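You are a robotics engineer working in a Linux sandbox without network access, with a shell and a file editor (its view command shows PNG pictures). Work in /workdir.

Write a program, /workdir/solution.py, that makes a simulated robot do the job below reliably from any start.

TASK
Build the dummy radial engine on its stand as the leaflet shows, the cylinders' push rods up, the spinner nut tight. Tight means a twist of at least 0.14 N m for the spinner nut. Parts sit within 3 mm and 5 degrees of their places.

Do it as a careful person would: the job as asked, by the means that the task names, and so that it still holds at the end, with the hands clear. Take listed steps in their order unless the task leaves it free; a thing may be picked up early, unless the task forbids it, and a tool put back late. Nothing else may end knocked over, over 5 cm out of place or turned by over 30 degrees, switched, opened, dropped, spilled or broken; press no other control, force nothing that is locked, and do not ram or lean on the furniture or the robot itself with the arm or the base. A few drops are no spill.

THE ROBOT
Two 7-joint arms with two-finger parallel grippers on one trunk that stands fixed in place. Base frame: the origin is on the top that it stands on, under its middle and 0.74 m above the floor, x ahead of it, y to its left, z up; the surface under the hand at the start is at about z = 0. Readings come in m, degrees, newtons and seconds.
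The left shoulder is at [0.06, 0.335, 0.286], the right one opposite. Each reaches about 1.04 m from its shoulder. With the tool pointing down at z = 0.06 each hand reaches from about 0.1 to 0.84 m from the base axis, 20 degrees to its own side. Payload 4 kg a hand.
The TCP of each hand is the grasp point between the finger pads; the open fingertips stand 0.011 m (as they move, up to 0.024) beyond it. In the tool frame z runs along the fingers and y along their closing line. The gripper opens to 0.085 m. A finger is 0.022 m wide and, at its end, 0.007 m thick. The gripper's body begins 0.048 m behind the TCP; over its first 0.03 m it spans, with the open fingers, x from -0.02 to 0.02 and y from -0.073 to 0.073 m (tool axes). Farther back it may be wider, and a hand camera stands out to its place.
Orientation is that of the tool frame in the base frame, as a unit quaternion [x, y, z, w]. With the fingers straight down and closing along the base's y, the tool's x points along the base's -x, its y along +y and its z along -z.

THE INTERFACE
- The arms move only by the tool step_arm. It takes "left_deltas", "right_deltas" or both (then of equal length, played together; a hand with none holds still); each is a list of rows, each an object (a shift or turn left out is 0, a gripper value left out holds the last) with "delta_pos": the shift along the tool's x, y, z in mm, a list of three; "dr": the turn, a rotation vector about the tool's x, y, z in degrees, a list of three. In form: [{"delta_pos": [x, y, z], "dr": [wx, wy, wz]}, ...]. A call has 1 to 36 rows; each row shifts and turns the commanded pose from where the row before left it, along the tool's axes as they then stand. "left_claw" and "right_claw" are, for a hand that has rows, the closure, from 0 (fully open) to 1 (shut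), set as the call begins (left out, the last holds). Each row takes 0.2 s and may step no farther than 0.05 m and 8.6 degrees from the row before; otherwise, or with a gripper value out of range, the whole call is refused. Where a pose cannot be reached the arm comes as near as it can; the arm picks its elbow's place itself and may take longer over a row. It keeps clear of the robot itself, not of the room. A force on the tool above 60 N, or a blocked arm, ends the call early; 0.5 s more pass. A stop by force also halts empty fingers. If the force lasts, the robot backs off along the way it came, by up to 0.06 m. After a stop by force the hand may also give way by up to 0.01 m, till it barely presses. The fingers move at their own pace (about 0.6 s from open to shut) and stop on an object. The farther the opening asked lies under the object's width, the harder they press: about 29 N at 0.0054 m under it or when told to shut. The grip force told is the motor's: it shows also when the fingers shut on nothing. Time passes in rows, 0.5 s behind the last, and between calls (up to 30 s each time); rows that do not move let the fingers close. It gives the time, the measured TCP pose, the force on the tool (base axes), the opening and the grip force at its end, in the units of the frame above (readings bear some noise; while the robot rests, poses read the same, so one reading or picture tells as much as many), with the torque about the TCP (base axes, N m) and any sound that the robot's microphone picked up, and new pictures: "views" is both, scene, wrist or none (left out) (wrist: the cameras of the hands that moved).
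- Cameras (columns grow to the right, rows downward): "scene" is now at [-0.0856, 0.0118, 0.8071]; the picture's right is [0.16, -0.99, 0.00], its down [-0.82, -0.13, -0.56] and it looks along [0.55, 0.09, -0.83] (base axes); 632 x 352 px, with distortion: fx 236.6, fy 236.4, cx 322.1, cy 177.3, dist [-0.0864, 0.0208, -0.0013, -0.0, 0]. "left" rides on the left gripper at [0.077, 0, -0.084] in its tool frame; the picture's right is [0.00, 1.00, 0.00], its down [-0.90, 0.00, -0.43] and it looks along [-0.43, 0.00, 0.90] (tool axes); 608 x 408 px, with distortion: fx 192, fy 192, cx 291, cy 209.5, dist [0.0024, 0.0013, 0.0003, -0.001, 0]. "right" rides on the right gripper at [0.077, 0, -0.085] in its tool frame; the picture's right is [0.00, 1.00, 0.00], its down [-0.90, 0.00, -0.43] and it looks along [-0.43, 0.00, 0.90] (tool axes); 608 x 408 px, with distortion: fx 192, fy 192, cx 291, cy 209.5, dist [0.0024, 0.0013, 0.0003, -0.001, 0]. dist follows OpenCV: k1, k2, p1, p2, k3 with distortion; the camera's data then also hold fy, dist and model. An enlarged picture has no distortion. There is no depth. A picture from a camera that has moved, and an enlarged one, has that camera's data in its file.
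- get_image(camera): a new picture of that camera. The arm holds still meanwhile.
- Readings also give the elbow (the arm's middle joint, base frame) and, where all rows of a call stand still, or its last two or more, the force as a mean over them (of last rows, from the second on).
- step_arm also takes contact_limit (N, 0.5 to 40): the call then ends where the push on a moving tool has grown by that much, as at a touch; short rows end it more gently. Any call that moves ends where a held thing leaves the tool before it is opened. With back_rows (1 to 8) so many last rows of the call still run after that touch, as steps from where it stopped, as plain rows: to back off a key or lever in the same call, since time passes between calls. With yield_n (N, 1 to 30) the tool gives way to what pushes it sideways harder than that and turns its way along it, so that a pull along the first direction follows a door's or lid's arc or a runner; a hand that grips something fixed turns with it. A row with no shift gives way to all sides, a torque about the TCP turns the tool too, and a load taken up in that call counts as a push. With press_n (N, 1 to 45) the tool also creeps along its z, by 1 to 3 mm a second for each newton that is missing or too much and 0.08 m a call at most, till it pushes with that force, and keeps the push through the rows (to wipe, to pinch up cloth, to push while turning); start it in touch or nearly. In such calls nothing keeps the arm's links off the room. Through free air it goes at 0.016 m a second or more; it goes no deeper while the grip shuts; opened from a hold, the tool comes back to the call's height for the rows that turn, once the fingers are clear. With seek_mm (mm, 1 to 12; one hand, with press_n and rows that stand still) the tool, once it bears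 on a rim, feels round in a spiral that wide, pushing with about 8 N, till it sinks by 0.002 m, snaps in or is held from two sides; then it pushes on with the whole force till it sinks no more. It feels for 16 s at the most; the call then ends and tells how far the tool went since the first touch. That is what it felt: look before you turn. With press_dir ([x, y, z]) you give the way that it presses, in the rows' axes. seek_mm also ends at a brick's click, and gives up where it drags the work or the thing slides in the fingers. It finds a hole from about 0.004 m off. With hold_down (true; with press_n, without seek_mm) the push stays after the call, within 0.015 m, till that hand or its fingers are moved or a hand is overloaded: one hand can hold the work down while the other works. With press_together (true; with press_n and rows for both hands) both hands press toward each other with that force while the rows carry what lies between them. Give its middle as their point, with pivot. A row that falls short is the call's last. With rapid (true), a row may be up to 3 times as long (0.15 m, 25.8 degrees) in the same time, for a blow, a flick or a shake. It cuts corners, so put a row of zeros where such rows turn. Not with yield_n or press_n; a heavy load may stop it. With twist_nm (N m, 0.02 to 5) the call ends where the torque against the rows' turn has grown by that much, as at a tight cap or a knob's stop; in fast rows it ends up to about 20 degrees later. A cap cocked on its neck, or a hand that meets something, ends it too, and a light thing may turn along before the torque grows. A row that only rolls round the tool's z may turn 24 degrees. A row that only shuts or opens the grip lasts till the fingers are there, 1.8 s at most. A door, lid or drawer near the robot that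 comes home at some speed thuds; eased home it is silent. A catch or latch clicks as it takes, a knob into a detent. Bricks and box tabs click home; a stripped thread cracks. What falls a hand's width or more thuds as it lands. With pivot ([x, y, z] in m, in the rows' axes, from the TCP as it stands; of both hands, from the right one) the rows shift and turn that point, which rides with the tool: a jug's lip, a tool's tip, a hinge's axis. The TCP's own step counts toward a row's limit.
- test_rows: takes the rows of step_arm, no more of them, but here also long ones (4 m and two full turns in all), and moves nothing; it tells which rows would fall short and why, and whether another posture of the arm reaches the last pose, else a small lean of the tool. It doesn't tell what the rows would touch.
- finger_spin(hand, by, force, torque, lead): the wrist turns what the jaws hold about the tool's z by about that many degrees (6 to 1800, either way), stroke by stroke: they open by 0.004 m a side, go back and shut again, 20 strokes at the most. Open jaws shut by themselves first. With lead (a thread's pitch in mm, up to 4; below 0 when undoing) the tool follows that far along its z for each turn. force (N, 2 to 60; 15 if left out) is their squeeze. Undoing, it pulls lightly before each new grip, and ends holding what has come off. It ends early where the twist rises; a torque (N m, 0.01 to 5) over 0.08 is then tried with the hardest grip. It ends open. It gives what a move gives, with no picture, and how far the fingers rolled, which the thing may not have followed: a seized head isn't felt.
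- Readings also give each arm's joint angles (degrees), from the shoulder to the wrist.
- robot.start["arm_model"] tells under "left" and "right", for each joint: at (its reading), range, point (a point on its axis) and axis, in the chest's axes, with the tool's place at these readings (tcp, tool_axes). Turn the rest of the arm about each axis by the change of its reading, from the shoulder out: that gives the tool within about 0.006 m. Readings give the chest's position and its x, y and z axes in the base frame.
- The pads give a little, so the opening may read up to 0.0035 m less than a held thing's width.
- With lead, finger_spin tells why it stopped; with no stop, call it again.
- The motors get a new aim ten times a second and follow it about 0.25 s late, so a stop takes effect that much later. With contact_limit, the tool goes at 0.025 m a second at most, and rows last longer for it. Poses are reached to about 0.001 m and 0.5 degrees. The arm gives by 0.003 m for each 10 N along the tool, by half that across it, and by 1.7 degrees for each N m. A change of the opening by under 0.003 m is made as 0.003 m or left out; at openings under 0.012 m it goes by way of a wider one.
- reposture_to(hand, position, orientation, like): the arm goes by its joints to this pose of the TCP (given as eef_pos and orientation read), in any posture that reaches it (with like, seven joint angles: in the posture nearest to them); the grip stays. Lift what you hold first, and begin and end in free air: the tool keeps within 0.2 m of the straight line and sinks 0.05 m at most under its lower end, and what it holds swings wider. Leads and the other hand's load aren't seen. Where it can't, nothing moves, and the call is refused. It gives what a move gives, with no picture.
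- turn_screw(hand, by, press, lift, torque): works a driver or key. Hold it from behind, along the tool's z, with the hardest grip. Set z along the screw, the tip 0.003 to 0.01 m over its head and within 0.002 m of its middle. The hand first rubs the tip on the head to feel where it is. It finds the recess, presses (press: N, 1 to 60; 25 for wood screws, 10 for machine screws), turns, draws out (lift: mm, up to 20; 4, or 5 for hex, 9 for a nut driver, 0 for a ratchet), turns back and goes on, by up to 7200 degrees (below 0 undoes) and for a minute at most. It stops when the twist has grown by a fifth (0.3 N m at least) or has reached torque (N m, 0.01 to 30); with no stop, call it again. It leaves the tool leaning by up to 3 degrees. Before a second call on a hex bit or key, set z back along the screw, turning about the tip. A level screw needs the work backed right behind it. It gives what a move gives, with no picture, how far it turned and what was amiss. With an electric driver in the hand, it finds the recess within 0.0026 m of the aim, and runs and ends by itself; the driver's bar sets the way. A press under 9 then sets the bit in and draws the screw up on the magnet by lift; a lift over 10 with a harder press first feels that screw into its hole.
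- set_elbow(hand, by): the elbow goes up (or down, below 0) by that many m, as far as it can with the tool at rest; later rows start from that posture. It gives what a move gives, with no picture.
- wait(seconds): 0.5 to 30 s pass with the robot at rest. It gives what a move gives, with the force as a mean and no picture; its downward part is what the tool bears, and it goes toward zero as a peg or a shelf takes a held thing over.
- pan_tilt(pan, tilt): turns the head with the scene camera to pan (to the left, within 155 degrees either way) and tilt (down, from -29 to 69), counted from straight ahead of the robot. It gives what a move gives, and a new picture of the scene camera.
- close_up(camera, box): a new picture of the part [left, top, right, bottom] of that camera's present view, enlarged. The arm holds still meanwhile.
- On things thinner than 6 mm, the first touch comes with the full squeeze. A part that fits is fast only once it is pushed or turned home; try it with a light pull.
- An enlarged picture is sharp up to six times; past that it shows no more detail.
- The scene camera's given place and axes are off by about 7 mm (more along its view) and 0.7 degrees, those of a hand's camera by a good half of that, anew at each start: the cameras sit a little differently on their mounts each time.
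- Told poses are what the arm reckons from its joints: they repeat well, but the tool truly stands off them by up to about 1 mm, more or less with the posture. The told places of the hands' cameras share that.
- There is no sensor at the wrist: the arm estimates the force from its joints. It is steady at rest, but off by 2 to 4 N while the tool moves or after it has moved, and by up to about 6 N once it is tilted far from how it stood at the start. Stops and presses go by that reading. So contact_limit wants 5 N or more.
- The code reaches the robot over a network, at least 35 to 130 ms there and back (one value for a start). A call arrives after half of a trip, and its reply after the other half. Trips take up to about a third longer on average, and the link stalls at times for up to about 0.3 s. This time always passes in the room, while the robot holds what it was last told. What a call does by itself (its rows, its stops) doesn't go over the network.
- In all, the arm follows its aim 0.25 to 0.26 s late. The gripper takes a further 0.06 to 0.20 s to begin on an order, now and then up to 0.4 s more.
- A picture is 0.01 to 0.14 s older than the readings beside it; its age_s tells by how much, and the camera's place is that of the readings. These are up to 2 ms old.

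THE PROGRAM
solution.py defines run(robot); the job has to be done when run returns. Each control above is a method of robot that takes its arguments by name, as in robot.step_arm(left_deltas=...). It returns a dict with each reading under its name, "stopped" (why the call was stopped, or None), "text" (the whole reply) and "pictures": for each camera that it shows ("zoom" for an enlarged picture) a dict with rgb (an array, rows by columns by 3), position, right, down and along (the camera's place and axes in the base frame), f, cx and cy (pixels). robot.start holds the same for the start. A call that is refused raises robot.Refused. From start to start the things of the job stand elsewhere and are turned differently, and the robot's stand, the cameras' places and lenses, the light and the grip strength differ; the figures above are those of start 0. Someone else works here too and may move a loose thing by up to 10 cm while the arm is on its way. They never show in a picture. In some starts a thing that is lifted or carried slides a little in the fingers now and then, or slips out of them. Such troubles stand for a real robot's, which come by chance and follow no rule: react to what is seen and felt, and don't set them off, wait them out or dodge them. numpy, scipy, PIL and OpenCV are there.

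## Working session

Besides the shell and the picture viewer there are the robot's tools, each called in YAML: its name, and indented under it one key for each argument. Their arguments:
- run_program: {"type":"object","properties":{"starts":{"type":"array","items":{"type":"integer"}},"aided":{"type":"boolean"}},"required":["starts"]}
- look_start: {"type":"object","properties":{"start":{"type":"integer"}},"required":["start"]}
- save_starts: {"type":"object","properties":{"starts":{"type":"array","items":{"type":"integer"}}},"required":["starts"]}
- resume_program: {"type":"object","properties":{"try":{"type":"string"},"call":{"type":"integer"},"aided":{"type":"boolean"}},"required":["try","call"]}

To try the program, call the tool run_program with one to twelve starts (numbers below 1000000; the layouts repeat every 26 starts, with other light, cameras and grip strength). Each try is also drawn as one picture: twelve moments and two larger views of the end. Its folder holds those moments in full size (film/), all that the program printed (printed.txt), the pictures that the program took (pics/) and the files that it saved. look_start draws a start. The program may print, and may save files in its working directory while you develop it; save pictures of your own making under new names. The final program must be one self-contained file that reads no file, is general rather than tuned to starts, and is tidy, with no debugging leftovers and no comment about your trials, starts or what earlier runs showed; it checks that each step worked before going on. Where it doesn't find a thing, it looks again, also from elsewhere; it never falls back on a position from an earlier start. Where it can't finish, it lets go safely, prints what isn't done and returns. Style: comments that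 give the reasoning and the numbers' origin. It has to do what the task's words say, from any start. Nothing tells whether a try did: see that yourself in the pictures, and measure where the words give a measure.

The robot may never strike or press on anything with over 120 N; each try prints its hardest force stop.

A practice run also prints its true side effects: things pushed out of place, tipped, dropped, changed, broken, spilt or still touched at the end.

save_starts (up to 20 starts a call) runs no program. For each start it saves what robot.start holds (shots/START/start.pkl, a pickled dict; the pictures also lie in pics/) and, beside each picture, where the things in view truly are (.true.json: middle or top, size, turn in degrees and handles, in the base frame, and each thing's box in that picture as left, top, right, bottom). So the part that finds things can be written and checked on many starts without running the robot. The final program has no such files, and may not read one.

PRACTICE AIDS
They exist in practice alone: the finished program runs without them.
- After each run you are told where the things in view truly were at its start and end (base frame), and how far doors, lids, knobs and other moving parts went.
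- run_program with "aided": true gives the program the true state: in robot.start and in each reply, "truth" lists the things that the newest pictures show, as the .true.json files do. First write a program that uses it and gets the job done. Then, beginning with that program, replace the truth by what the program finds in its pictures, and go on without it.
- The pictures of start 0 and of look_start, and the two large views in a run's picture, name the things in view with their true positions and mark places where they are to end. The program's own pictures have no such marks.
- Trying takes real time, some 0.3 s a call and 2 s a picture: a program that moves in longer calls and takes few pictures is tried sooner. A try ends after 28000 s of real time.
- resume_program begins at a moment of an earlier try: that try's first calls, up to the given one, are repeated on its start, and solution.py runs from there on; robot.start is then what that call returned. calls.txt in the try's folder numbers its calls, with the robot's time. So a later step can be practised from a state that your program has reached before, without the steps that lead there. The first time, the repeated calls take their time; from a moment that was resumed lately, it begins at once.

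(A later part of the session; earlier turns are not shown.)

```bash
cd /workdir && cat src/c_view.py src/d_arm.py
```

```text
# ---------------------------------------------------------------- pictures

TABLE_TINT = np.array([-0.29, -0.22])       # the green top's log(R/G), log(B/G) in white light


class View:
    """One picture, free of distortion, with its camera's pose (x right, y down, z along)."""

    def __init__(self, picture, offset=np.zeros(3), correction=np.eye(4)):
        self.rgb, self.f = np.ascontiguousarray(picture['rgb']), picture['f']
        self.centre = np.array([picture['cx'], picture['cy']])
        if picture.get('dist') is not None:
            lens = np.array([[self.f, 0, self.centre[0]], [0, self.f, self.centre[1]], [0, 0, 1]])
            self.rgb = cv2.undistort(self.rgb, lens, np.asarray(picture['dist'], float))
        axes = np.column_stack([picture['right'], picture['down'], picture['along']])
        self.told = frame(picture['position'], Rotation.from_matrix(axes).as_matrix())
        self.pose = frame(offset) @ self.told @ correction
        self.size = np.array(self.rgb.shape[1::-1])
        self.screens = []           # (shape, pose) of things that may stand in front of others

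    @property
    def eye(self):
        return self.pose[:3, 3]

    def project(self, points):
        local = apply(inv(self.pose), points)
        return local[..., :2] / np.maximum(local[..., 2:], 0.01) * self.f + self.centre

    def on_level(self, pixels, height):
        """Where the pixels' rays meet a level plane."""
        flat = (np.asarray(pixels, float) - self.centre) / self.f
        rays = np.concatenate([flat, np.ones_like(flat[..., :1])], -1) @ self.pose[:3, :3].T
        return self.eye + rays * (height - self.eye[2]) / np.minimum(rays[..., 2:], -1e-3)

    def scale(self, point):
        """Pixels per m at a point."""
        return self.f / max(apply(inv(self.pose), point)[2], 0.01)

    def shows(self, points, margin=0):
        pixels = self.project(points)
        return ((pixels >= margin) & (pixels <= self.size - 1 - margin)).all(-1)

    def sample(self, image, points):
        """An image's values where points appear; 0 outside the picture."""
        u, v = np.moveaxis(np.clip(self.project(points).round(), 0, self.size - 1).astype(int), -1, 0)
        return image[v, u] * self.shows(points)

    def blank(self):
        return np.zeros(self.rgb.shape[:2], np.uint8)

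    def silhouette(self, shape, pose):
        mask = self.blank()
        for solid in shape.solids:
            pixels = np.clip(self.project(apply(pose, solid)), -4000, 4000).round().astype(np.int32)
            cv2.fillConvexPoly(mask, cv2.convexHull(pixels), 1)
        return mask

    def balls(self, centres, radii):
        """The mask of spheres, each drawn as the hull of points on it."""
        mask, ball = self.blank(), lathe((0, -1), (0.7, -0.7), (1, 0), (0.7, 0.7), (0, 1), sides=12) / MM
        for centre, radius in zip(centres, radii):
            if apply(inv(self.pose), centre)[2] > radius + 0.01:
                pixels = np.clip(self.project(centre + radius * ball), -4000, 4000)
                cv2.fillConvexPoly(mask, cv2.convexHull(pixels.astype(np.int32)), 1)
        return mask

    # ---- colours

    @cached_property
    def colours(self):
        """Masks by colour. Tints are taken against the table's, which cancels the light's cast."""
        logs = np.log(cv2.GaussianBlur(self.rgb.astype(np.float32), (0, 0), 1.2) + 4)
        tint = logs[..., ::2] - logs[..., 1:2]
        table_tint = TABLE_TINT
        for spread in (0.2, 0.12, 0.08):
            near = norm(tint - table_tint, axis=2) < spread
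            if near.mean() > 0.03:
                table_tint = np.median(tint[near], axis=0)
        red, blue = np.moveaxis(tint - table_tint + TABLE_TINT, 2, 0)
        table = norm(tint - table_tint, axis=2) < 0.15
        if table.any():                     # shadows keep 0.35 of the table's light, fins less
            light = logs[..., 1] - np.median(logs[..., 1][table])
            table &= (light > np.log(0.35)) & (light < np.log(2))
        return {'table': table,
                'grey': ~table & (np.abs(red) < 0.3) & (blue > -0.4) & (blue < 0.3),
                'gold': (blue < -0.75) & (blue < -0.55 - 0.75 * red),
                'wood': (red > 0.2) & (blue < -0.2) & (blue < 0.05 - 0.55 * red) & (blue > -0.55 - 0.75 * red),
                'blue': (blue > 0.35) & (red < -0.3),
                'red': (red > 0.5) & (blue > -0.35)}

    # ---- edges

    @cached_property
    def soft(self):
        """Smoothed, with the darks lifted so that edges in shadow count as well."""
        return cv2.GaussianBlur(np.sqrt(self.rgb.astype(np.float32) * 255), (0, 0), 1.0)

    def expected_edges(self, shape, pose):
        """A shape's visible edge points, their pixels and the edges' normals in the picture."""
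        points, tangents = shape.edges_seen(apply(inv(pose), self.eye))
        for screen, where in self.screens:
            free = ~screen.hides(apply(inv(where), self.eye), apply(inv(where) @ pose, points))
            points, tangents = points[free], tangents[free]
        pixels = self.project(apply(pose, points))
        along = self.project(apply(pose, points + 0.1 * MM * tangents)) - pixels
        return points, pixels, along[:, ::-1] * [-1, 1] / (norm(along, axis=1)[:, None] + 1e-12)

    def nearest_edges(self, pixels, normals, reach):
        """How far along each normal the likeliest edge lies (pixels; nan where there is none)."""
        steps = np.arange(-reach - 1, reach + 1.01, 0.5)
        line = pixels[:, None] + normals[:, None] * steps[:, None]
        aside = normals[:, None, ::-1] * [1, -1]
        profile = sum(cv2.remap(self.soft, (line + k * aside).astype(np.float32), None, cv2.INTER_LINEAR,
                                borderMode=cv2.BORDER_REPLICATE) for k in (-2, 0, 2)) / 3
        slope = norm(profile[:, 2:] - profile[:, :-2], axis=2)
        before, here, after, steps = slope[:, :-2], slope[:, 1:-1], slope[:, 2:], steps[2:-2]
        peaks = (here >= before) & (here > after) & (here > 2)      # grain stays under 2 levels a pixel
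        merit = peaks * np.sqrt(here) * np.exp(-(steps / reach) ** 2)
        best = np.arange(len(merit)), merit.argmax(1)
        fine = 0.25 * (before - after)[best] / np.minimum((before - 2 * here + after)[best], -1e-6)
        return np.where(merit[best] > 0, steps[best[1]] + fine, np.nan)

    def refine(self, shape, pose, leeway, axes=np.eye(4), reaches=(6, 4, 3, 3)):
        """Pull a shape's pose onto the picture's edges; also gives the share of edges that agree.

        leeway: how far it may be off along the x, y, z of axes (mm) and about them (degrees).
        """
        leeway = np.maximum(leeway, 1e-4) * np.repeat([MM, DEG], 3)
        pivot = frame(apply(pose, shape.middle), axes[:3, :3])
        local, step, share = inv(pivot) @ pose, np.zeros(6), 0.0
        for reach in reaches:
            points, pixels, normals = self.expected_edges(shape, pivot @ nudge(step) @ local)
            inside = ((pixels > 2) & (pixels < self.size - 3)).all(1)
            if inside.sum() < 20:
                return pose, 0.0
            points, pixels, normals = apply(local, points[inside]), pixels[inside], normals[inside]
            gap = np.nan_to_num(self.nearest_edges(pixels, normals, reach), nan=1e3)
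            slopes = np.column_stack([
                ((self.project(apply(pivot @ nudge(step + 1e-6 * unit), points)) - pixels) * normals).sum(1)
                for unit in np.eye(6)]) / 1e-6
            change = np.zeros(6)
            for _ in range(4):      # neighbouring points err alike, so each counts for a ninth
                weights = 1 / (1 + ((gap - slopes @ change) / max(1, reach / 3)) ** 2) ** 2 / 9
                change = np.linalg.solve(slopes.T @ (slopes * weights[:, None]) + np.diag(leeway ** -2),
                                         slopes.T @ (weights * gap) - step / leeway ** 2)
            step += change
            share = np.mean(np.abs(gap - slopes @ change) < 1.5)
        return pivot @ nudge(step) @ local, share

    def shrunk(self, factor):
        small = View.__new__(View)
        small.rgb = cv2.resize(self.rgb, None, fx=factor, fy=factor, interpolation=cv2.INTER_AREA)
        small.f, small.centre = self.f * factor, (self.centre + 0.5) * factor - 0.5
        small.pose, small.screens, small.size = self.pose, self.screens, np.array(small.rgb.shape[1::-1])
        return small

    @cached_property
    def edge_maps(self):
        """For eight directions of the normal: how well each pixel passes for such an edge."""
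        dx, dy = (cv2.Sobel(self.soft, cv2.CV_32F, k, 1 - k) / 8 for k in (1, 0))
        whole = (dx ** 2 + dy ** 2).sum(2) + 1e-6
        maps = []
        for a in np.arange(8) * np.pi / 8:
            across = ((dx * np.cos(a) + dy * np.sin(a)) ** 2).sum(2)
            maps.append((across / whole) ** 2 * np.sqrt(whole) / (np.sqrt(whole) + 6))
        return np.array(maps, np.float32)

    def search(self, shape, poses, reach, mask=None, keep=3):
        """Slide each pose level by up to reach; the best few as (merit, pose), best first.

        The merit is the edges' mean response and, with a mask, how much more of the silhouette
        it fills than of a band around it.
        """
        middle = apply(poses[0], shape.middle)
        factor = min(1.0, 1 / (0.7 * MM * self.scale(middle)))       # 0.7 mm a pixel is enough here
        small = self.shrunk(factor) if factor < 1 else self
        span = int(reach * small.scale(middle)) + 2
        band = max(2, int(3 * MM * small.scale(middle)))
        maps = np.pad(small.edge_maps, ((0, 0), (span, span), (span, span)))
        windows = np.lib.stride_tricks.sliding_window_view(maps, (2 * span + 1,) * 2, axis=(1, 2))
        if mask is not None:
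            mask = np.pad(cv2.resize(mask.astype(np.float32), tuple(small.size), interpolation=cv2.INTER_AREA), span)
        found = []
        for pose in poses:
            _, pixels, normals = small.expected_edges(shape, pose)
            inside = ((pixels >= 0) & (pixels <= small.size - 1)).all(1)
            if inside.sum() < 20:
                continue
            some = np.flatnonzero(inside)[::max(1, inside.sum() // 150)]
            u, v = pixels[some].round().astype(int).T
            bins = np.round(np.arctan2(normals[some, 1], normals[some, 0]) * 8 / np.pi).astype(int) % 8
            merit = windows[bins, v, u].mean(0)
            if mask is not None:
                body = small.silhouette(shape, pose)
                grown = cv2.dilate(body, np.ones((2 * band + 1,) * 2, np.uint8))
                x, y, w, h = cv2.boundingRect(grown)
                weights = body / body.sum() - (grown - body) / max(1, (grown - body).sum())
                merit = merit + cv2.matchTemplate(mask[y:y + h + 2 * span, x:x + w + 2 * span],
                                                  weights[y:y + h, x:x + w].astype(np.float32), cv2.TM_CCORR)
            row, column = np.unravel_index(merit.argmax(), merit.shape)
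            middle = apply(pose, shape.middle)
            moved = small.on_level(small.project(middle) + [column - span, row - span], middle[2])
            found.append((float(merit.max()), frame(moved - middle) @ pose))
        return sorted(found, key=lambda item: -item[0])[:keep]


# ---------------------------------------------------------------- the arms

class Chain:
    """An arm's kinematics from the robot's own model, for many postures (radians) at once."""

    def __init__(self, model, chest):
        self.axes = np.array(model['axis']) / norm(model['axis'], axis=1)[:, None]
        self.points = np.array(model['point']) + chest
        self.tool = frame(np.add(model['tcp'], chest), Rotation.from_matrix(np.transpose(model['tool_axes'])).as_matrix())
        self.low, self.high = np.radians(model['range']).T
        # Restate the model for all readings zero: the arm then stands upright, its axes along z and y.
        self.tool, self.points, self.axes = (v[0] for v in self.forward(-np.radians([model['at']])))

    def forward(self, postures):
        """The tool's poses, and a point and the direction of each joint's axis."""
        moved, points, axes = np.tile(np.eye(4), (len(postures), 1, 1)), [], []
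        for point, axis, angles in zip(self.points, self.axes, postures.T):
            points.append(moved[:, :3, :3] @ point + moved[:, :3, 3])
            axes.append(moved[:, :3, :3] @ axis)
            moved[:, :3, :3] = moved[:, :3, :3] @ Rotation.from_rotvec(np.outer(angles, axis)).as_matrix()
            moved[:, :3, 3] = points[-1] - moved[:, :3, :3] @ point
        return moved @ self.tool, np.stack(points, 1), np.stack(axes, 1)

    def settle(self, postures, poses, rounds=3):
        """The least change of the joints that puts the tool at the poses, as step_arm makes it."""
        for _ in range(rounds):
            tools, points, axes = self.forward(postures)
            miss = np.hstack([poses[..., :3, 3] - tools[:, :3, 3],
                              Rotation.from_matrix(poses[..., :3, :3] @ tools[:, :3, :3].mT).as_rotvec()])
            slopes = np.concatenate([np.cross(axes, tools[:, None, :3, 3] - points), axes], 2)
            change = slopes @ np.linalg.solve(slopes.mT @ slopes + 1e-5 * np.eye(6), miss[..., None])
            postures = postures + np.clip(change[..., 0], -0.5, 0.5)
        return postures, np.abs(miss).max(1) < 2 * MM

    def postures(self, pose):
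        """Postures for a pose: the elbow all round its circle, shoulder and wrist both ways."""
        shoulder, elbow, wrist = self.points[[1, 3, 5]]
        upper, fore = norm(elbow - shoulder), norm(wrist - elbow)
        span = apply(pose @ inv(self.tool), wrist) - shoulder
        cosine = (span @ span - upper ** 2 - fore ** 2) / (2 * upper * fore)
        if abs(cosine) >= 1:
            return np.empty((0, 7))
        bend = Rotation.from_euler('y', np.arccos(cosine))
        aimed = Rotation.align_vectors([span], [upper * UP + bend.apply(fore * UP)])[0]
        swings = Rotation.from_rotvec(np.outer(np.arange(0, 360, 12) * DEG, span / norm(span))) * aimed
        wrists = (swings * bend).inv() * Rotation.from_matrix((pose @ inv(self.tool))[:3, :3])
        ways = [(euler, euler * [1, -1, 1] + [np.pi, 0, np.pi])
                for euler in (swings.as_euler('ZYZ'), wrists.as_euler('ZYZ'))]
        angles = np.vstack([np.column_stack([a, np.full(len(a), np.arccos(cosine)), b])
                            for a in ways[0] for b in ways[1]]) * self.axes.sum(1).round()
        return self.settle((angles + np.pi) % (2 * np.pi) - np.pi, pose, rounds=2)[0]


# Spheres around the links: (first joint, last joint, share of the way between them, radius).
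LINK_BALLS = np.array([(1, 3, share, 0.075) for share in (0.4, 0.6, 0.8, 1)]
                      + [(3, 5, share, 0.06) for share in (0.25, 0.5, 0.75, 1)])
# Spheres around the wrist, the gripper's body and the camera: x, y, z in the tool frame and radius.
HAND_BALLS = np.array([(0, 0, -0.25, 0.055), (0, 0, -0.19, 0.055), (0, 0, -0.13, 0.05),
                       (0, 0.035, -0.075, 0.04), (0, -0.035, -0.075, 0.04),
                       (0.075, 0.03, -0.1, 0.03), (0.075, -0.03, -0.1, 0.03)])

# The camera's pose in the tool frame: 77 mm out, 85 mm back, and leaning 25.5 degrees toward the fingers.
MOUNT = shift(0.077, 0, -0.085) @ about('y', -25.5) @ about('z', 90)


class Arm:
    """One arm with its gripper and camera."""

    def __init__(self, cell, side):
        self.cell, self.side = cell, side
        self.chain = Chain(cell.reading['arm_model'][side], cell.reading['chest position'])
        self.aim = self.pose            # as last commanded: the arm scatters around this, not around its reading
        self.lens = cell.reading['pictures'][side]
        self.offset = np.zeros(3)       # from the pictures' reckoning of places to that of the readings
        self.correction = np.eye(4)     # from the camera's told pose to its true one
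        self.stand = None               # the stand's pose by this arm's reckoning, once calibrated
        self.load = None                # the kind of the part in the fingers
        self.held = None                # and its pose in the tool frame
        self.random = np.random.default_rng(0)

    @property
    def pose(self):
        turn = Rotation.from_quat(self.cell.reading[self.side + '_orientation'])
        return frame(self.cell.reading[self.side + '_eef_pos'], turn.as_matrix())

    @property
    def posture(self):
        return np.radians(self.cell.reading[self.side + '_joint angles'])

    @property
    def opening(self):
        return self.cell.reading[self.side + '_gripper_width']

    @property
    def force(self):
        return np.array(self.cell.reading[self.side + '_ft_force'])

    # ---- planning

    def balls(self, postures):
        """Centres and radii of spheres around the arm; those of fingers and load come last."""
        tools, joints, _ = self.chain.forward(postures)
        first, last = (joints[:, LINK_BALLS[:, k].astype(int)] for k in (0, 1))
        riders = [*HAND_BALLS, *((0, side * (self.opening / 2 + 0.01), 0, 0.025) for side in (1, -1))]
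        if self.load:
            riders += [(*apply(self.held, centre), radius) for centre, radius in self.load.balls]
        riders = np.array(riders)
        centres = [first + LINK_BALLS[:, 2:3] * (last - first),
                   riders[:, :3] @ tools[:, :3, :3].mT + tools[:, None, :3, 3]]
        return np.concatenate(centres, 1), np.r_[LINK_BALLS[:, 3], riders[:, 3]]

    def room_to_spare(self, postures, at_work):
        """Each sphere's and joint's margin. At work the hand may come down among the parts."""
        centres, radii = self.balls(postures)
        gaps = self.cell.room.gap(centres)
        links, rigid = len(LINK_BALLS), len(LINK_BALLS) + len(HAND_BALLS)
        among_parts = self.cell.room.gap_over_parts(centres)
        if at_work:
            among_parts[:, links + 2:] = centres[:, links + 2:, 2] - 0.005
            among_parts[:, rigid:] = 1
        gaps = np.minimum(gaps, among_parts)
        for arm in self.cell.arms:
            foot = arm.chain.points[1]
            column = off_segment(centres, foot * [1, 1, 0], foot) - 0.07
            if arm is self:             # the upper arm cannot hit its own column, the hand can hit both
                column[:, :links // 2] = 1
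                elbows = centres[:, None, links // 2 - 1]
                column[:, links:] = np.minimum(column[:, links:], off_segment(centres[:, links:], foot, elbows) - 0.07)
            else:                       # the robot itself refuses to come much closer than 20 mm
                theirs, sizes = arm.balls(arm.posture[None])
                column = np.minimum(column, (norm(centres[:, :, None] - theirs, axis=3) - sizes).min(2) - 0.02)
            gaps = np.minimum(gaps, column)
        limits = np.minimum(postures - self.chain.low, self.chain.high - postures) - 4 * DEG
        return np.hstack([gaps - radii, limits])

    def postures_for(self, poses):
        """Postures at the first pose from which straight moves lead through the others, best first."""
        starts = self.chain.postures(poses[0])
        if len(starts):
            starts = starts[self.room_to_spare(starts, False).min(1) > 0]
        postures, least = starts, np.full(len(starts), 0.06)
        for pose in [step for a, b in zip(poses, poses[1:]) for step in between(a, b, 0.03, 8)] or poses:
            if not len(postures):
                return starts
            postures, reached = self.chain.settle(postures, pose)
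            least = np.minimum(least, self.room_to_spare(postures, True).min(1))
            good = reached & (least > 0) & (postures[:, 3] > 12 * DEG)      # a straight elbow stalls
            starts, postures, least = starts[good], postures[good], least[good]
        elbow_height = self.chain.forward(starts)[1][:, 3, 2] if len(starts) else 0
        cost = norm((starts - self.posture) * [1, 1, 1, 1, 0.7, 1, 0.4], axis=1) - 10 * least - 2 * elbow_height
        return starts[np.argsort(cost)]

    def route(self, goals):
        """Postures that lead to one of the goals: straight, or by way of two that are raised and varied."""
        start, carrying = self.posture, self.load is not None
        allowed = np.minimum(self.room_to_spare(start[None], False) - 2 * MM, 0)

        def free(a, b):
            line = np.linspace(a, b, 2 + int(np.abs(b - a).max() / (2.5 * DEG)))
            if carrying and not self.cell.room.over_table(self.chain.forward(line)[0][:, :3, 3]).all():
                return False
            return (self.room_to_spare(line, False) >= allowed).all()

        for attempt in range(900):
            carrying &= attempt < 300       # a load stays over the table if it can, in case it slips
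            spread = attempt % 300 / 300
            goal = goals[min(int(self.random.exponential(15 * spread)), len(goals) - 1)]
            if attempt < 300 and free(start, goal):
                return [start, goal]
            ends = np.array([start, goal])
            raised = self.chain.forward(ends)[0]
            raised[:, 2, 3] += self.random.uniform(0.03, min(0.1 + 3 * spread, 0.35), 2)
            a, b = self.chain.settle(ends, raised)[0] + self.random.normal(0, 0.6 * spread, (2, 7))
            for path in ([start, a, goal], [start, b, goal], [start, a, b, goal]):
                if all(free(*leg) for leg in zip(path, path[1:])):
                    return path
        raise Setback(f'the {self.side} arm finds no free way')

    # ---- moving

    def travel(self, poses):
        """Go through the air to the first pose, in a posture that suits all of them."""
        goals = self.postures_for(poses)
        if not len(goals):
            raise Setback(f'the {self.side} arm cannot reach')
        self.travel_to(goals)

    def travel_to(self, goals):
        path = self.route(goals)
        for start, end in zip(path, path[1:]):
            self._leg(start, end)

    def _leg(self, start, end):
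        """reposture_to goes straight in the joints only while the tool stays near the straight line."""
        tools = self.chain.forward(np.linspace(start, end, 15))[0]
        way = tools[:, :3, 3]
        if off_segment(way, way[0], way[-1]).max() > 0.14 or way[:, 2].min() < min(way[[0, -1], 2]) - 0.03:
            self._leg(start, (start + end) / 2)
            return self._leg((start + end) / 2, end)
        self._command('reposture_to', tools[-1], hand=self.side, position=way[-1].tolist(), like=np.degrees(end).tolist(),
                      orientation=Rotation.from_matrix(tools[-1, :3, :3]).as_quat().tolist())

    def glide(self, pose, stride=0.02, **options):
        """Move the tool straight; tells whether it got there (False after a touch with contact_limit)."""
        poses = [self.aim] + between(self.aim, pose, stride, 6)
        for first in range(0, len(poses) - 1, 36):
            piece = poses[first:first + 37]
            steps = [step_of(inv(a) @ b) for a, b in zip(piece, piece[1:])]
            rows = [{'delta_pos': (s[:3] / MM).tolist(), 'dr': (s[3:] / DEG).tolist()} for s in steps]
            if not self._command('step_arm', piece[-1], **{self.side + '_deltas': rows}, **options):
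                return False
        return True

    def _command(self, tool, aim, **arguments):
        reply = self.cell.call(tool, **arguments)
        short = reply['stopped'] is None and 'out of reach' in reply['text']
        self.aim = self.pose if reply['stopped'] or short else aim
        if self.load and self.opening < 0.012:
            raise Setback(f'the {self.load.name} slipped out')
        if short or (reply['stopped'] and 'contact_limit' not in arguments):
            raise Setback(f'the {self.side} arm was stopped: {reply["stopped"] or "out of reach"}')
        return reply['stopped'] is None

    def feel_for_hole(self):
        """Bearing lightly on a rim, spiral round till the load sinks in."""
        down = self.aim[:3, :3].T @ -UP
        self.cell.call('step_arm', **{self.side + '_deltas': [{'delta_pos': [0, 0, 0]}] * 3},
                       press_n=9, seek_mm=4, press_dir=down.tolist())
        self.aim = self.pose
        log('seek', self.cell.reading['text'][:300])  # DEV

    def set_fingers(self, opening):
        """One still row lasts till the fingers are there."""
        self.cell.call('step_arm', **{self.side + '_deltas': [{'delta_pos': [0, 0, 0]}],
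                                      self.side + '_claw': float(np.clip(1 - opening / 0.085, 0, 1))})

    # ---- looking

    def look(self, point=None, width=None):
        """The camera's whole view, or a close-up this wide around a point."""
        picture = self.cell.picture(self.side, self.lens, self.pose @ MOUNT @ self.correction, point, width)
        view = View(picture, self.offset, self.correction)
        view.tool = frame(self.offset) @ view.told @ inv(MOUNT)     # steadier than the tool's own reading
        view.screens = [(hand_shape(self.opening, camera=False), view.tool)]
        log_bias(self, view)  # DEV
        return view

    def pose_to_see(self, point, distance, turn, lean=0.0):
        """The tool pose that has a point in the middle of the picture; lean 0 is fingers down."""
        pose = about('z', turn) @ FINGERS_DOWN @ about('y', lean)
        return frame(point - apply(pose @ MOUNT, [0, 0, distance])) @ pose

    def calibrate(self, engine, guess):
        """Find the camera's place on its mount and the stand's pose from views all round the engine."""
        middle = guess[:3, 3] + 0.02 * UP
        poses = [self.pose_to_see(middle, distance, turn, lean) for turn in range(0, 360, 30)
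                 for lean, distance in ((0, 0.25), (-22, 0.33), (30, 0.3))]
        poses = [pose for pose in poses if len(self.postures_for([pose]))]
        marks = lathe((92, 0), (33, 24.5), (0, 96), sides=6)
        chosen, seen, offsets = [], [], []
        while poses and len(seen) < 6:
            # The more the views differ, the better they tell the camera's offset from the stand's.
            novelty = [min(norm(step_of(inv(pose) @ other)[3:]) for other in chosen) if chosen
                       else -norm(step_of(inv(pose) @ self.pose)[3:]) for pose in poses]
            chosen.append(poses.pop(int(np.argmax(novelty))))
            try:
                self.travel(chosen[-1:])
            except Setback:
                continue
            view = self.look(middle, 0.32)
            turns = [0] if seen else np.linspace(-24, 24, 13)        # the stand repeats every 51 degrees
            fits = [view.refine(engine, pose, (5, 5, 8, 0.7, 0.7, 3)) for _, pose in
                    view.search(engine, [guess @ about('z', turn) for turn in turns], 0.035)]
            pose, share = max(fits, key=lambda fit: fit[1], default=(None, 0))
            if share > 0.4:
                guess = frame(np.r_[pose[:2, 3], PLATE_HEIGHT]) @ about('z', heading(pose[:3, 0]))
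                seen.append((view, view.project(apply(pose, marks))))
                offsets.append((self.pose - view.told @ inv(MOUNT))[:3, 3])
        if len(seen) < 3:
            raise Setback(f'the {self.side} camera cannot make out the stand')
        self.offset = np.mean(offsets, axis=0)

        def misfit(step):
            errors = []
            for view, pixels in seen:
                view.pose = frame(self.offset) @ view.told @ nudge(step[:6])
                errors.append((view.project(apply(guess @ nudge(step[6:]), marks)) - pixels).ravel())
            # A mount is off by some 5 mm and 0.5 degrees; the stand is level and on the table.
            return np.r_[np.concatenate(errors) / 2, step / leeway]

        leeway = np.array([5, 5, 5, 0.5, 0.5, 0.5, 30, 30, 1, 0.1, 0.1, 5]) * np.tile(np.repeat([MM, DEG], 3), 2)
        solved = least_squares(misfit, np.zeros(12), x_scale=leeway, loss='soft_l1')
        self.correction, self.stand = nudge(solved.x[:6]), guess @ nudge(solved.x[6:])
        log('calibrated', self.side, len(seen), (self.offset / MM).round(2), fmt(self.correction), fmt(self.stand), np.std(solved.fun[:-12] * 2).round(2))  # DEV
```

```bash
cd /workdir && cat src/e_cell.py src/g_plan.py src/h_job.py
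```

```text
# ---------------------------------------------------------------- the work place

def gap_to_post(points, foot, radius, height):
    """A lower bound of the distance from an upright cylinder."""
    aside, above = norm(points[..., :2] - foot[:2], axis=-1) - radius, points[..., 2] - height
    return np.where((aside > 0) & (above > 0), np.hypot(aside, above), np.maximum(aside, above))


class Room:
    """What the arms must keep clear of.

    table: the frame of the table's top, x along it and y toward the wall; bounds: its least and
    greatest x and y in that frame.
    """

    def __init__(self, stand, leaflet, table, bounds):
        self.stand, self.leaflet, self.table, self.bounds = stand, leaflet, table, np.array(bounds)
        self.posts = [(PLATE_RADIUS + 3 * MM, 0.078), (0.02, 0.16)]     # plate with cylinders; shaft with nut

    def gap(self, points):
        """Distance from the wall, the leaflet and the robot's own mast, its foot and its head."""
        return np.min([self.bounds[1, 1] - apply(inv(self.table), points)[..., 1],
                       LEAFLET.gap(apply(inv(self.leaflet), points)) - 0.012,
                       off_segment(points, np.array([0, 0, 0.1]), np.array([-0.16, 0, 0.75])) - 0.05,
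                       off_segment(points, np.array([-0.1, 0, 0.05]), np.array([0.03, 0, 0.05])) - 0.06,
                       norm(points - [-0.16, 0, 0.87], axis=-1) - 0.14], axis=0)

    def gap_over_parts(self, points):
        """Distance from the engine and from the layer that the loose parts lie in."""
        return np.min([points[..., 2] - 0.04]
                      + [gap_to_post(points, self.stand[:3, 3], *post) for post in self.posts], axis=0)

    def over_table(self, points, margin=0.0):
        local = apply(inv(self.table), points)[..., :2]
        return ((local > self.bounds[0] + margin) & (local < self.bounds[1] - margin)).all(-1)


class Cell:
    """The robot and its newest readings."""

    def __init__(self, robot):
        self.robot, self.reading = robot, dict(robot.start)
        self.arms = [Arm(self, side) for side in ('left', 'right')]
        self.room = None

    def call(self, tool, **arguments):
        try:
            reply = getattr(self.robot, tool)(**arguments)
        except self.robot.Refused as refusal:
            raise Setback(f'{tool} was refused: {refusal}') from refusal
        self.reading.update(reply)
        return reply

    def picture(self, camera, lens, pose, point=None, width=None):
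        """A camera's whole picture, or a close-up this wide (m) around a point."""
        if point is None:
            return self.call('get_image', camera=camera)['pictures'][camera]
        size, local = np.array(lens['rgb'].shape[1::-1]), apply(inv(pose), point)
        half = size / 2 * np.clip(width / local[2] * lens['f'] / size[0], 1 / 6, 1)     # sharp up to six times
        middle = np.clip(local[:2] / local[2] * lens['f'] + [lens['cx'], lens['cy']], half, size - half)
        box = np.r_[middle - half, middle + half].round().astype(int).tolist()
        return self.call('close_up', camera=camera, box=box)['pictures']['zoom']

# ---------------------------------------------------------------- choosing how to hold a part

class Thing:
    """A part and where it was last seen."""

    def __init__(self, kind, pose):
        self.kind, self.pose = kind, pose

    @property
    def middle(self):
        return apply(self.pose, self.kind.shape.middle)

    @property
    def upright(self):
        return self.pose[2, 2] > 0.95


def on_table(kind, rotation, place=(0, 0)):
    """The pose of a part that is turned so and touches the table, with its middle over a place."""
    pose = frame(rotation=rotation[:3, :3])
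    lowest = apply(pose, np.vstack(kind.shape.solids))[:, 2].min()
    return frame(np.r_[place[:2] - apply(pose, kind.shape.middle)[:2], -lowest]) @ pose


class Grasp:
    """The tool's pose on a part, with the closing line level and the fingers leaning about it.

    A part that is not upright is turned a quarter about the closing line before it is set down;
    the fingers then lean the other way.
    """

    def __init__(self, thing, grip, lean):
        point, self.turn, self.span = grip
        kind, pose, self.lean = thing.kind, thing.pose, lean
        line = (pose @ about('z', self.turn))[:3, 1]
        facing = about('z', heading(line) - 90)
        local = inv(pose) @ frame(apply(pose, point)) @ facing @ FINGERS_DOWN @ about('y', lean)
        rolls = [facing @ about('y', roll) @ inv(facing) @ pose for roll in ([0] if thing.upright else [90, -90])]
        self.rest = on_table(kind, max(rolls, key=lambda turned: turned[2, 2] - (turned @ local)[2, 2] / 2))
        if self.rest[2, 2] > 0.95:
            self.rest = on_table(kind, about('z', heading(self.rest[:3, 0])))
        depth = np.inf
        for end in [pose] if thing.upright else [pose, self.rest]:
            # The fingertips' corners, 11 mm aside, stay 1.8 mm over the table, or less for the thin washer.
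            tool, floor = end @ local, min(1.8 * MM, kind.shape.top / 6)
            if end[2, 2] > 0.95:
                floor = max(floor, end[2, 3] + kind.floor)
            depth = min(depth, (tool[2, 3] - 11 * MM * abs(tool[2, 0]) - floor) / max(-tool[2, 2], 0.1))
        self.tool = local @ shift(z=depth - fingertip(self.span))
        covered = not thing.upright or point[2] - depth / np.cos(lean * DEG) < kind.shape.top - 2.5 * MM
        self.possible = covered and abs(line[2]) < 0.13 and (self.rest @ local)[2, 2] < -0.6


@cache
def hand_at(span, play):
    return hand_shape(span + play)


def clearance(tool, span, play, points):
    """The least distance between the hand, opened by play beyond the span, and some points."""
    local = apply(inv(tool), points)
    local = local[(np.abs(local) < 0.13).all(1)]
    return hand_at(span, play).gap(local).min(initial=0.02) if len(local) else 0.02

# ---------------------------------------------------------------- the job

CARRY_HEIGHT = 0.19         # a part's height when it arrives over the engine: clear of the shaft


class Plan:
    """Which arm takes which thing and how; spot is None if it goes straight onto the engine."""

    def __init__(self, arm, thing, grip, lean, play, way, spot):
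        self.arm, self.thing, self.grip, self.lean = arm, thing, grip, lean
        self.play, self.way, self.spot = play, way, spot


class Job:
    def __init__(self, cell):
        self.cell = cell
        self.things = []            # loose parts
        self.clutter = []           # (shape, pose) of what else stands about
        self.fitted = []            # parts on the engine, posed in the stand's frame
        self.builder = min(cell.arms, key=lambda arm: norm((arm.chain.points[1] - cell.room.stand[:3, 3])[:2]))

    def stand(self, arm):
        return self.cell.room.stand if arm.stand is None else arm.stand

    def engine(self):
        """The shapes on the stand, posed in its frame."""
        return [(STAND, np.eye(4))] + [(part.kind.shape, part.pose) for part in self.fitted]

    def obstacles(self, arm, but=None):
        """Points on all that the hand must not touch."""
        items = [(thing.kind.shape, thing.pose) for thing in self.things if thing is not but]
        items += [(shape, self.stand(arm) @ pose) for shape, pose in self.engine() + [(FOOT, np.eye(4))]]
        return np.vstack([apply(pose, shape.cloud) for shape, pose in items + self.clutter])

    # ---- planning

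    def seats(self, kind):
        """The poses, in the stand's frame, that the next part of a kind may take."""
        if kind is CYLINDER:
            slots = [about('z', k * 360 / 7) @ shift(32.5 * MM, 0, kind.seat) for k in range(7)]
            return [slot for slot in slots if all(norm(slot - part.pose) > 0.1 for part in self.fitted)]
        # The leaflet shows the propeller square to the stand's middle line.
        return [about('z', turn) @ shift(z=kind.seat) for turn in ((90, 270) if kind is PROPELLER else range(0, 360, 30))]

    def ways_to_seat(self, arm, kind, tool, span, points):
        """(seat, the tool's way there) for each seat that a part held so can be brought to."""
        ways = [(seat, self.stand(arm) @ seat @ tool) for seat in self.seats(kind)]
        for seat, home in sorted(ways, key=lambda way: norm(step_of(inv(arm.pose) @ way[1])[3:])):
            way = [shift(z=CARRY_HEIGHT - PLATE_HEIGHT - kind.seat) @ home, home, home @ shift(z=-0.07)]
            if len(arm.postures_for(way)) and clearance(shift(z=4 * MM) @ home, span, 8 * MM, points) > 0:
                yield seat, way

    def free_spots(self, thing, points):
        """Bare places in the builder's easy reach, the nearest to a thing first."""
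        room = self.cell.room
        spots = np.mgrid[-0.3:0.8:0.03, -0.9:0.9:0.03, 0:1].reshape(3, -1).T
        reach = norm((spots - self.builder.chain.points[1])[:, :2], axis=1)
        spots = spots[(reach > 0.33) & (reach < 0.62) & room.over_table(spots, 0.06)
                      & (room.gap(spots + 0.1 * UP) > 0.11) & (norm(spots - room.stand[:3, 3], axis=1) < 0.45)
                      & (norm(spots - room.stand[:3, 3], axis=1) > 0.17)]
        spare = KDTree(points[:, :2]).query(spots[:, :2])[0] - min(thing.kind.shape.radius, 0.05)
        cost = norm(spots - thing.middle, axis=1) - 5 * np.minimum(spare, 0.05)
        return spots[spare > 0.025][np.argsort(cost[spare > 0.025])]

    def way_to_spot(self, arm, kind, rest, tool, span, spots, points):
        """(pose, the tool's way there) for setting a part down in a rest pose; None if there is none."""
        for spot in spots[:8], spots[8::6]:
            for turn in 0, 45, -45, 90, -90, 135, -135, 180:
                for place in spot:
                    pose = on_table(kind, about('z', turn) @ rest, place)
                    way = [shift(z=0.1) @ pose @ tool, pose @ tool, pose @ tool @ shift(z=-0.06)]
                    if (len(arm.postures_for(way)) and clearance(way[1], span, 12 * MM, points) > 8 * MM
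                            and all(norm(points - apply(pose, centre), axis=1).min() > radius + 0.01
                                    and self.cell.room.over_table(apply(pose, centre), 0.03)
                                    for centre, radius in kind.balls)):
                        return pose, way
        return None

    def way_to_pick(self, arm, tool):
        """Along the fingers from as near as the air is free."""
        for height in 0.08, 0.14:
            way = [tool @ shift(z=-height), tool, shift(z=height) @ tool]
            if len(arm.postures_for(way)):
                return way
        return None

    def options(self, thing):
        """All ways to pick a thing up that keep the hand off its neighbours, each with a cost."""
        points = self.obstacles(self.builder, but=thing)
        points = points[norm(points - thing.middle, axis=1) < 0.2]
        for grip in thing.kind.grips:
            for lean in 0, 15, -15, 30, -30, 45, -45:
                grasp = Grasp(thing, grip, lean)
                if not grasp.possible:
                    continue
                tool = thing.pose @ grasp.tool
                room, play = max((min(clearance(tool, grasp.span, play, points), 6 * MM) + play / 4, play)
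                                 for play in (16 * MM, 8 * MM))
                if room < play / 4:
                    continue
                # Upright fingers are best, a low camera is worst; each missing mm of room counts 6 degrees.
                cost = max(lean, -1.5 * lean) + 6 * (10 - room / MM)
                cost += (norm(grip[0] - thing.kind.grips[0][0]) + (grip[2] - thing.kind.grips[0][2]) / 2) / MM
                direct = thing.upright and not (thing.kind is CYLINDER and grasp.turn or thing.kind is NUT and lean)
                for arm in self.cell.arms:
                    extra = 25 * (arm is not self.builder) + heading_change(arm.pose, tool) / 30
                    for fetch in (True, False) if direct else (True,):
                        yield cost + extra + 60 * fetch, (arm, thing, grip, lean, play, fetch, grasp)

    def plan(self, things):
        """The cheapest of the options for some things that the arms can carry out."""
        options = [option for thing in things for option in self.options(thing)]
        for _, (arm, thing, grip, lean, play, fetch, grasp) in sorted(options, key=lambda option: option[0]):
            way = self.way_to_pick(arm, thing.pose @ grasp.tool)
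            if way is None:
                continue
            points = self.obstacles(arm, but=thing)
            if fetch:
                spots = self.free_spots(thing, points)
                found = self.way_to_spot(arm, thing.kind, grasp.rest, grasp.tool, grasp.span, spots, points)
            else:
                found = next(self.ways_to_seat(arm, thing.kind, grasp.tool, grasp.span, points), None)
            if found:
                return Plan(arm, thing, grip, lean, play, way, found[0] if fetch else None)
        return None

    # ---- handling

    def sight(self, arm, thing):
        """Measure a thing from close by; False if it is not there."""
        shape = thing.kind.shape
        view = arm.look(thing.middle, 0.13 if thing.kind is not PROPELLER else 0.2)
        turns = [0] if thing.upright and thing.kind not in (CYLINDER, PROPELLER) else range(-20, 21, 5)
        middle = frame(thing.middle)
        found = view.search(shape, [middle @ about('z', turn) @ inv(middle) @ thing.pose for turn in turns], 0.02,
                            mask=~view.colours['table'])
        pose, share = view.refine(shape, shift(z=arm.stand[2, 3] - PLATE_HEIGHT) @ found[0][1], (2, 2, 0, 0, 0, 4 * (len(turns) > 1)))
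        log('sight', thing.kind.name, round(found[0][0], 2), round(share, 2), fmt(inv(thing.pose) @ pose))  # DEV
        show(view, [(shape, pose)], 'sight')  # DEV
        keep('sight', thing.kind.name, view, thing.pose)  # DEV
        thing.pose = shift(z=PLATE_HEIGHT - arm.stand[2, 3]) @ pose
        return True

    def pick(self, plan):
        arm, thing = plan.arm, plan.thing
        arm.set_fingers(plan.grip[2] + plan.play)
        arm.travel(plan.way)
        self.sight(arm, thing)
        grasp = Grasp(thing, plan.grip, plan.lean)
        tool = shift(z=arm.stand[2, 3] - PLATE_HEIGHT) @ thing.pose @ grasp.tool
        arm.glide(tool @ shift(z=-0.035))
        if not arm.glide(tool, contact_limit=7):
            raise Setback(f'the fingers met something beside the {thing.kind.name}')
        arm.set_fingers(0)
        st(arm, 'shut')  # DEV
        if abs(arm.opening - grasp.span) > 4 * MM:
            raise Setback(f'the fingers missed the {thing.kind.name}')
        self.things.remove(thing)
        arm.load, arm.held = thing.kind, inv(grasp.tool)
        arm.glide(shift(z=np.dot(plan.way[2][:3, 3] - plan.way[1][:3, 3], UP)) @ tool)
        return grasp

    def measure_load(self, arm):
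        shape = arm.load.shape
        view = arm.look(apply(arm.aim @ arm.held, shape.middle), 0.11 if arm.load is not CYLINDER else 0.15)
        expected = view.tool @ arm.held
        found = view.search(shape, [expected], 0.005)
        pose, share = view.refine(shape, found[0][1], (1, 0.5, 0.3, 0.2, 1, 0.5), axes=arm.aim)
        log('held', arm.load.name, round(found[0][0], 2), round(share, 2), fmt(inv(expected) @ pose))  # DEV
        show(view, [(shape, pose)], 'held')  # DEV
        keep('held', arm.load.name, view, expected)  # DEV
        arm.held = inv(view.tool) @ pose

    def let_go(self, arm, span):
        arm.load = None
        arm.set_fingers(span + 8 * MM)
        arm.glide(arm.aim @ shift(z=-0.07))

    def set_down(self, arm, grasp):
        """Put the load upright on a free spot."""
        kind, points = arm.load, self.obstacles(arm)
        spots = self.free_spots(Thing(kind, arm.aim @ arm.held), points)
        found = self.way_to_spot(arm, kind, grasp.rest, inv(arm.held), grasp.span, spots, points)
        if found is None:
            raise Setback(f'there is no place to put the {kind.name} down')
        pose, way = found
        arm.travel(way)
        arm.glide(shift(z=0.015) @ way[1])
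        self.measure_load(arm)
        arm.glide(shift(z=-3 * MM) @ way[1], contact_limit=5)
        st(arm, 'set down')  # DEV
        self.things.append(Thing(kind, pose))
        self.let_go(arm, grasp.span + 6 * MM)

    def fit_load(self, arm, grasp):
        kind, points = arm.load, self.obstacles(arm)
        seat, way = next(self.ways_to_seat(arm, kind, inv(arm.held), grasp.span, points))
        arm.travel(way)
        home = arm.stand @ seat
        entry = 28 * MM if kind is CYLINDER else SHAFT_TOP - kind.seat + 8 * MM
        arm.glide(shift(z=entry) @ way[1])
        self.measure_load(arm)
        tool = inv(arm.held)
        if kind is CYLINDER:
            for out, up in (1.5, 26), (1.5, 22), (-0.5, 22), (-0.5, 17), (0, -3):
                arm.glide(home @ shift(out * MM, 0, up * MM) @ tool, contact_limit=8)
        elif kind is NUT:
            arm.glide(shift(z=entry - 4 * MM) @ home @ tool)
            arm.glide(home @ tool, contact_limit=5)
            st(arm, 'nut on')  # DEV
            log('nut depth', fmt(inv(home) @ arm.pose @ arm.held))  # DEV
            return self.screw(arm, home)
        else:
            arm.glide(shift(z=entry - 4 * MM) @ home @ tool)
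            arm.glide(shift(z=5 * MM if kind is WASHER else -4 * MM) @ home @ tool, contact_limit=8)
        st(arm, 'seated')  # DEV
        log('depth', fmt(inv(home) @ arm.pose @ arm.held))  # DEV
        self.let_go(arm, grasp.span)
        self.fitted.append(Thing(kind, seat))
        view = arm.look(apply(home, kind.shape.middle), 0.15)
        pose, share = view.refine(kind.shape, home, (1, 1, 1, 1, 1, 1))
        log('fitted', round(share, 2), fmt(inv(home) @ pose))  # DEV
        show(view, [(kind.shape, pose)], 'fitted')  # DEV
        arm.glide(shift(z=max(0.0, 0.2 - arm.aim[2, 3])) @ arm.aim)
```

```bash
cd /workdir && cat dev_common.py dev_b.py dev_c.py t_plan.py
```

```text
# ---- DEV
import pickle, json
np.set_printoptions(suppress=True, linewidth=160)
COUNT = [0]
def show(view, items, tag, scale=2):
    im = cv2.resize(view.rgb[..., ::-1], None, fx=scale, fy=scale, interpolation=cv2.INTER_CUBIC)
    for k, (shape, pose) in enumerate(items):
        _, px, _ = view.expected_edges(shape, pose)
        for u, v in (px + 0.5) * scale - 0.5:
            cv2.circle(im, (int(round(u * 16)), int(round(v * 16))), 14, [(0, 255, 255), (255, 0, 255), (255, 255, 0)][k % 3], -1, cv2.LINE_AA, 4)
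    COUNT[0] += 1
    cv2.imwrite(f'v{COUNT[0]:03d}_{tag}.jpg', im)
def fmt(p):
    s = step_of(p); return f'[{(s[:3]/MM).round(2)} {(s[3:]/DEG).round(2)}]'
def st(arm, tag=''):
    r = arm.cell.reading
    print(f'{tag} t={r["t"]:.0f} z={arm.pose[2,3]/MM:.1f} off={fmt(inv(arm.aim)@arm.pose)} F={arm.force} w={arm.opening/MM:.1f} stop={r["stopped"]}')
def room1():
    return Room(shift(.4506, .2067, .043) @ about('z', -90), shift(.474, -.072, 0) @ about('z', 7) @ shift(y=.0965),
                about('z', 180), [(-1.2, -0.44), (0.3, 0.45)])
def log(*a): print(*a)
MOUNT0 = frame((.077, 0, -.085), Rotation.from_matrix(np.array([[0, 1, 0], [-.9026, 0, -.4305], [-.4305, 0, .9026]]).T).as_matrix())
def log_bias(arm, view):
    T = view.tool
    open('bias.txt', 'a').write(f'{arm.side} {arm.aim[:3,3].round(3)} cam-aim {((T-arm.aim)[:3,3]/MM).round(2)} read-aim {((arm.pose-arm.aim)[:3,3]/MM).round(2)} rot {(step_of(inv(arm.aim)@T)[3:]/DEG).round(2)}\n')
NAMES = dict(zip(('finned cylinder', 'crankcase cover', 'ignition ring', 'drive hub', 'wooden propeller', 'propeller washer', 'spinner nut'), KINDS))
def true_things(k):
    import glob
    T = {}
    for f in glob.glob(f'/workdir/shots/{k % 26}/pics/*.true.json'):
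        for t in json.load(open(f))['things']: T[(t['name'], tuple(t['centre']))] = t
    out = []
    for t in T.values():
        kind = NAMES.get(t['name'])
        if kind:
            p = about('z', t['yaw']) @ kind.rests[0]
            out.append(Thing(kind, frame(np.r_[t['centre'][:2] - apply(p, kind.shape.middle)[:2], 0]) @ p))
    return out, [t for t in T.values() if t['name'] == 'leaflet'][0]

def keep(tag, name, view, pose, **more):
    COUNT[0] += 1
    pickle.dump(dict(tag=tag, name=name, png=cv2.imencode('.png', view.rgb)[1], f=view.f, centre=view.centre, pose=view.pose, tool=getattr(view, 'tool', None),
                     screens=[(s.solids, p) for s, p in view.screens], guess=pose, **more), open(f'k{COUNT[0]:03d}_{tag}.pkl', 'wb'))
def kept(path):
    d = pickle.load(open(path, 'rb')); P = d['pose']
    v = View(dict(rgb=cv2.imdecode(d['png'], 1), f=d['f'], cx=d['centre'][0], cy=d['centre'][1], position=P[:3, 3], right=P[:3, 0], down=P[:3, 1], along=P[:3, 2]))
    v.tool, v.screens = d['tool'], [(Shape(s), p) for s, p in d['screens']]
    d['kind'] = {k.name: k for k in KINDS}.get(d['name'])
    return v, d
def resumed(robot, k):
    now = robot.start
    class Fake: start = {**pickle.load(open(f'/workdir/shots/{k}/start.pkl', 'rb')), **{a: b for a, b in now.items() if a != 'pictures'}}
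    cell = Cell(Fake); cell.robot = robot
    return cell
def extra(r):
    return {k: v for k, v in r.items() if not k.startswith(('left_', 'right_', 'chest', 'head', 'text', 'pictures'))}
def six(a): return nudge(np.array(a) * np.repeat([MM, DEG], 3))
def screw(self, arm, home):
    for k in range(4):
        r = arm.cell.call('finger_spin', hand=arm.side, by=720, force=15, torque=0.25, lead=1.25)
        print(r['text'][:420]); st(arm, 'spun')
        arm.aim = arm.pose
        view = arm.look(apply(home, [0, 0, .01]), 0.12); show(view, [], 'spun')
Job.screw = screw
def run(robot):
    cell = Cell(robot); cell.room = room1()
    L, R = cell.arms
    R.travel_to(np.radians([[0, 0, 0, 90, 0, 20, np.degrees(R.posture[6])]]))
    L.calibrate(STAND, cell.room.stand @ shift(.008, -.005) @ about('z', 10))
    job = Job(cell); job.things, _ = true_things(1)
    for kind in KINDS[1:]:
        for attempt in range(3):
            p = job.plan([x for x in job.things if x.kind is kind])
            print('PLAN', kind.name, p.arm.side, p.thing.middle.round(2), p.grip[0] / MM, p.grip[1], p.lean, p.play, p.spot is not None)
            g = job.pick(p)
            if p.spot is None:
                job.fit_load(p.arm, g); break
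            job.set_down(p.arm, g)
def run(robot):
    cell = resumed(robot, 1); cell.room = room1()
    arm = cell.arms[0]
    arm.offset = np.array([-0.79, 0.31, 1.09]) * MM
    arm.correction = six([-3.26, -3.68, 2.21, -0.41, -0.08, -0.09]); arm.stand = six([450.02, 206.93, 43.53, 0, 0, -89.99])
    view = arm.look(arm.pose[:3, 3] - .012 * UP, .11); arm.aim = view.tool
    home = frame(arm.stand[:3, 3] + (NUT.seat + .003 + fingertip(.026)) * UP) @ about('z', heading(arm.aim[:3, 0])) @ FINGERS_DOWN
    def rep(tag):
        r = cell.reading
        print(tag, f't={r["t"]:.0f}', ((arm.pose - home)[:3, 3] / MM).round(1), 'F', arm.force, 'T', r['left_ft_torque'], 'w', arm.opening, 'q7', r['left_joint angles'][6], (r['stopped'] or '')[:90])
    rep('start')
    arm.glide(shift(z=.017) @ home); rep('over')
    arm.glide(shift(z=-.002) @ home, contact_limit=6, stride=.002); rep('touch')
    show(arm.look(arm.pose[:3, 3] - .02 * UP, .1), [], 'on')
    arm.glide(shift(z=-.002) @ arm.aim); rep('pressed 2')
    q7 = cell.reading['left_joint angles'][6]
    for k in range(3):
        r = cell.call('step_arm', left_deltas=[{'dr': [0, 0, 10]}] * 5, press_n=5); arm.aim = arm.pose; rep('turn')
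    def spin(by, torque):
        r = cell.call('finger_spin', hand='left', by=by, force=15, torque=torque, lead=1.25); arm.aim = arm.pose
        print(torque, round(arm.pose[2, 3] - home[2, 3], 4), {a: b for a, b in extra(r).items() if 'allow' not in a}); return r
    for k in range(6):
        if spin(1080, .25)['stopped']: break
    for torque in (.25, .25, .35, .5, .7, 1, 1.5):
        r = spin(120, torque)
    print(r['text'][-400:])
import pickle, time
from sol import *
class R: 
    Refused=ValueError
    start=pickle.load(open('shots/1/start.pkl','rb'))
cell=Cell(R); cell.room=room1()
cell.reading['right_joint angles']=[0,0,0,90,0,20,135]
job=Job(cell); job.things,_=true_things(1)
for kind in [CYLINDER]*6+list(KINDS):
    while True:
        t=time.time()
        p=job.plan([x for x in job.things if x.kind is kind])
        if p is None: print(kind.name,'NONE',time.time()-t); break
        print(kind.name,p.arm.side,p.thing.middle.round(2),p.grip[0]/MM,p.grip[1],p.lean,p.play,None if p.spot is None else p.spot[:3,3].round(2),round(time.time()-t,1))
        if p.spot is None:
            g=Grasp(p.thing,p.grip,p.lean); job.things.remove(p.thing)
            seat,_=next(job.ways_to_seat(p.arm,kind,g.tool,g.span,job.obstacles(p.arm)))
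            job.fitted.append(Thing(kind,seat)); break
        p.thing.pose=p.spot
```

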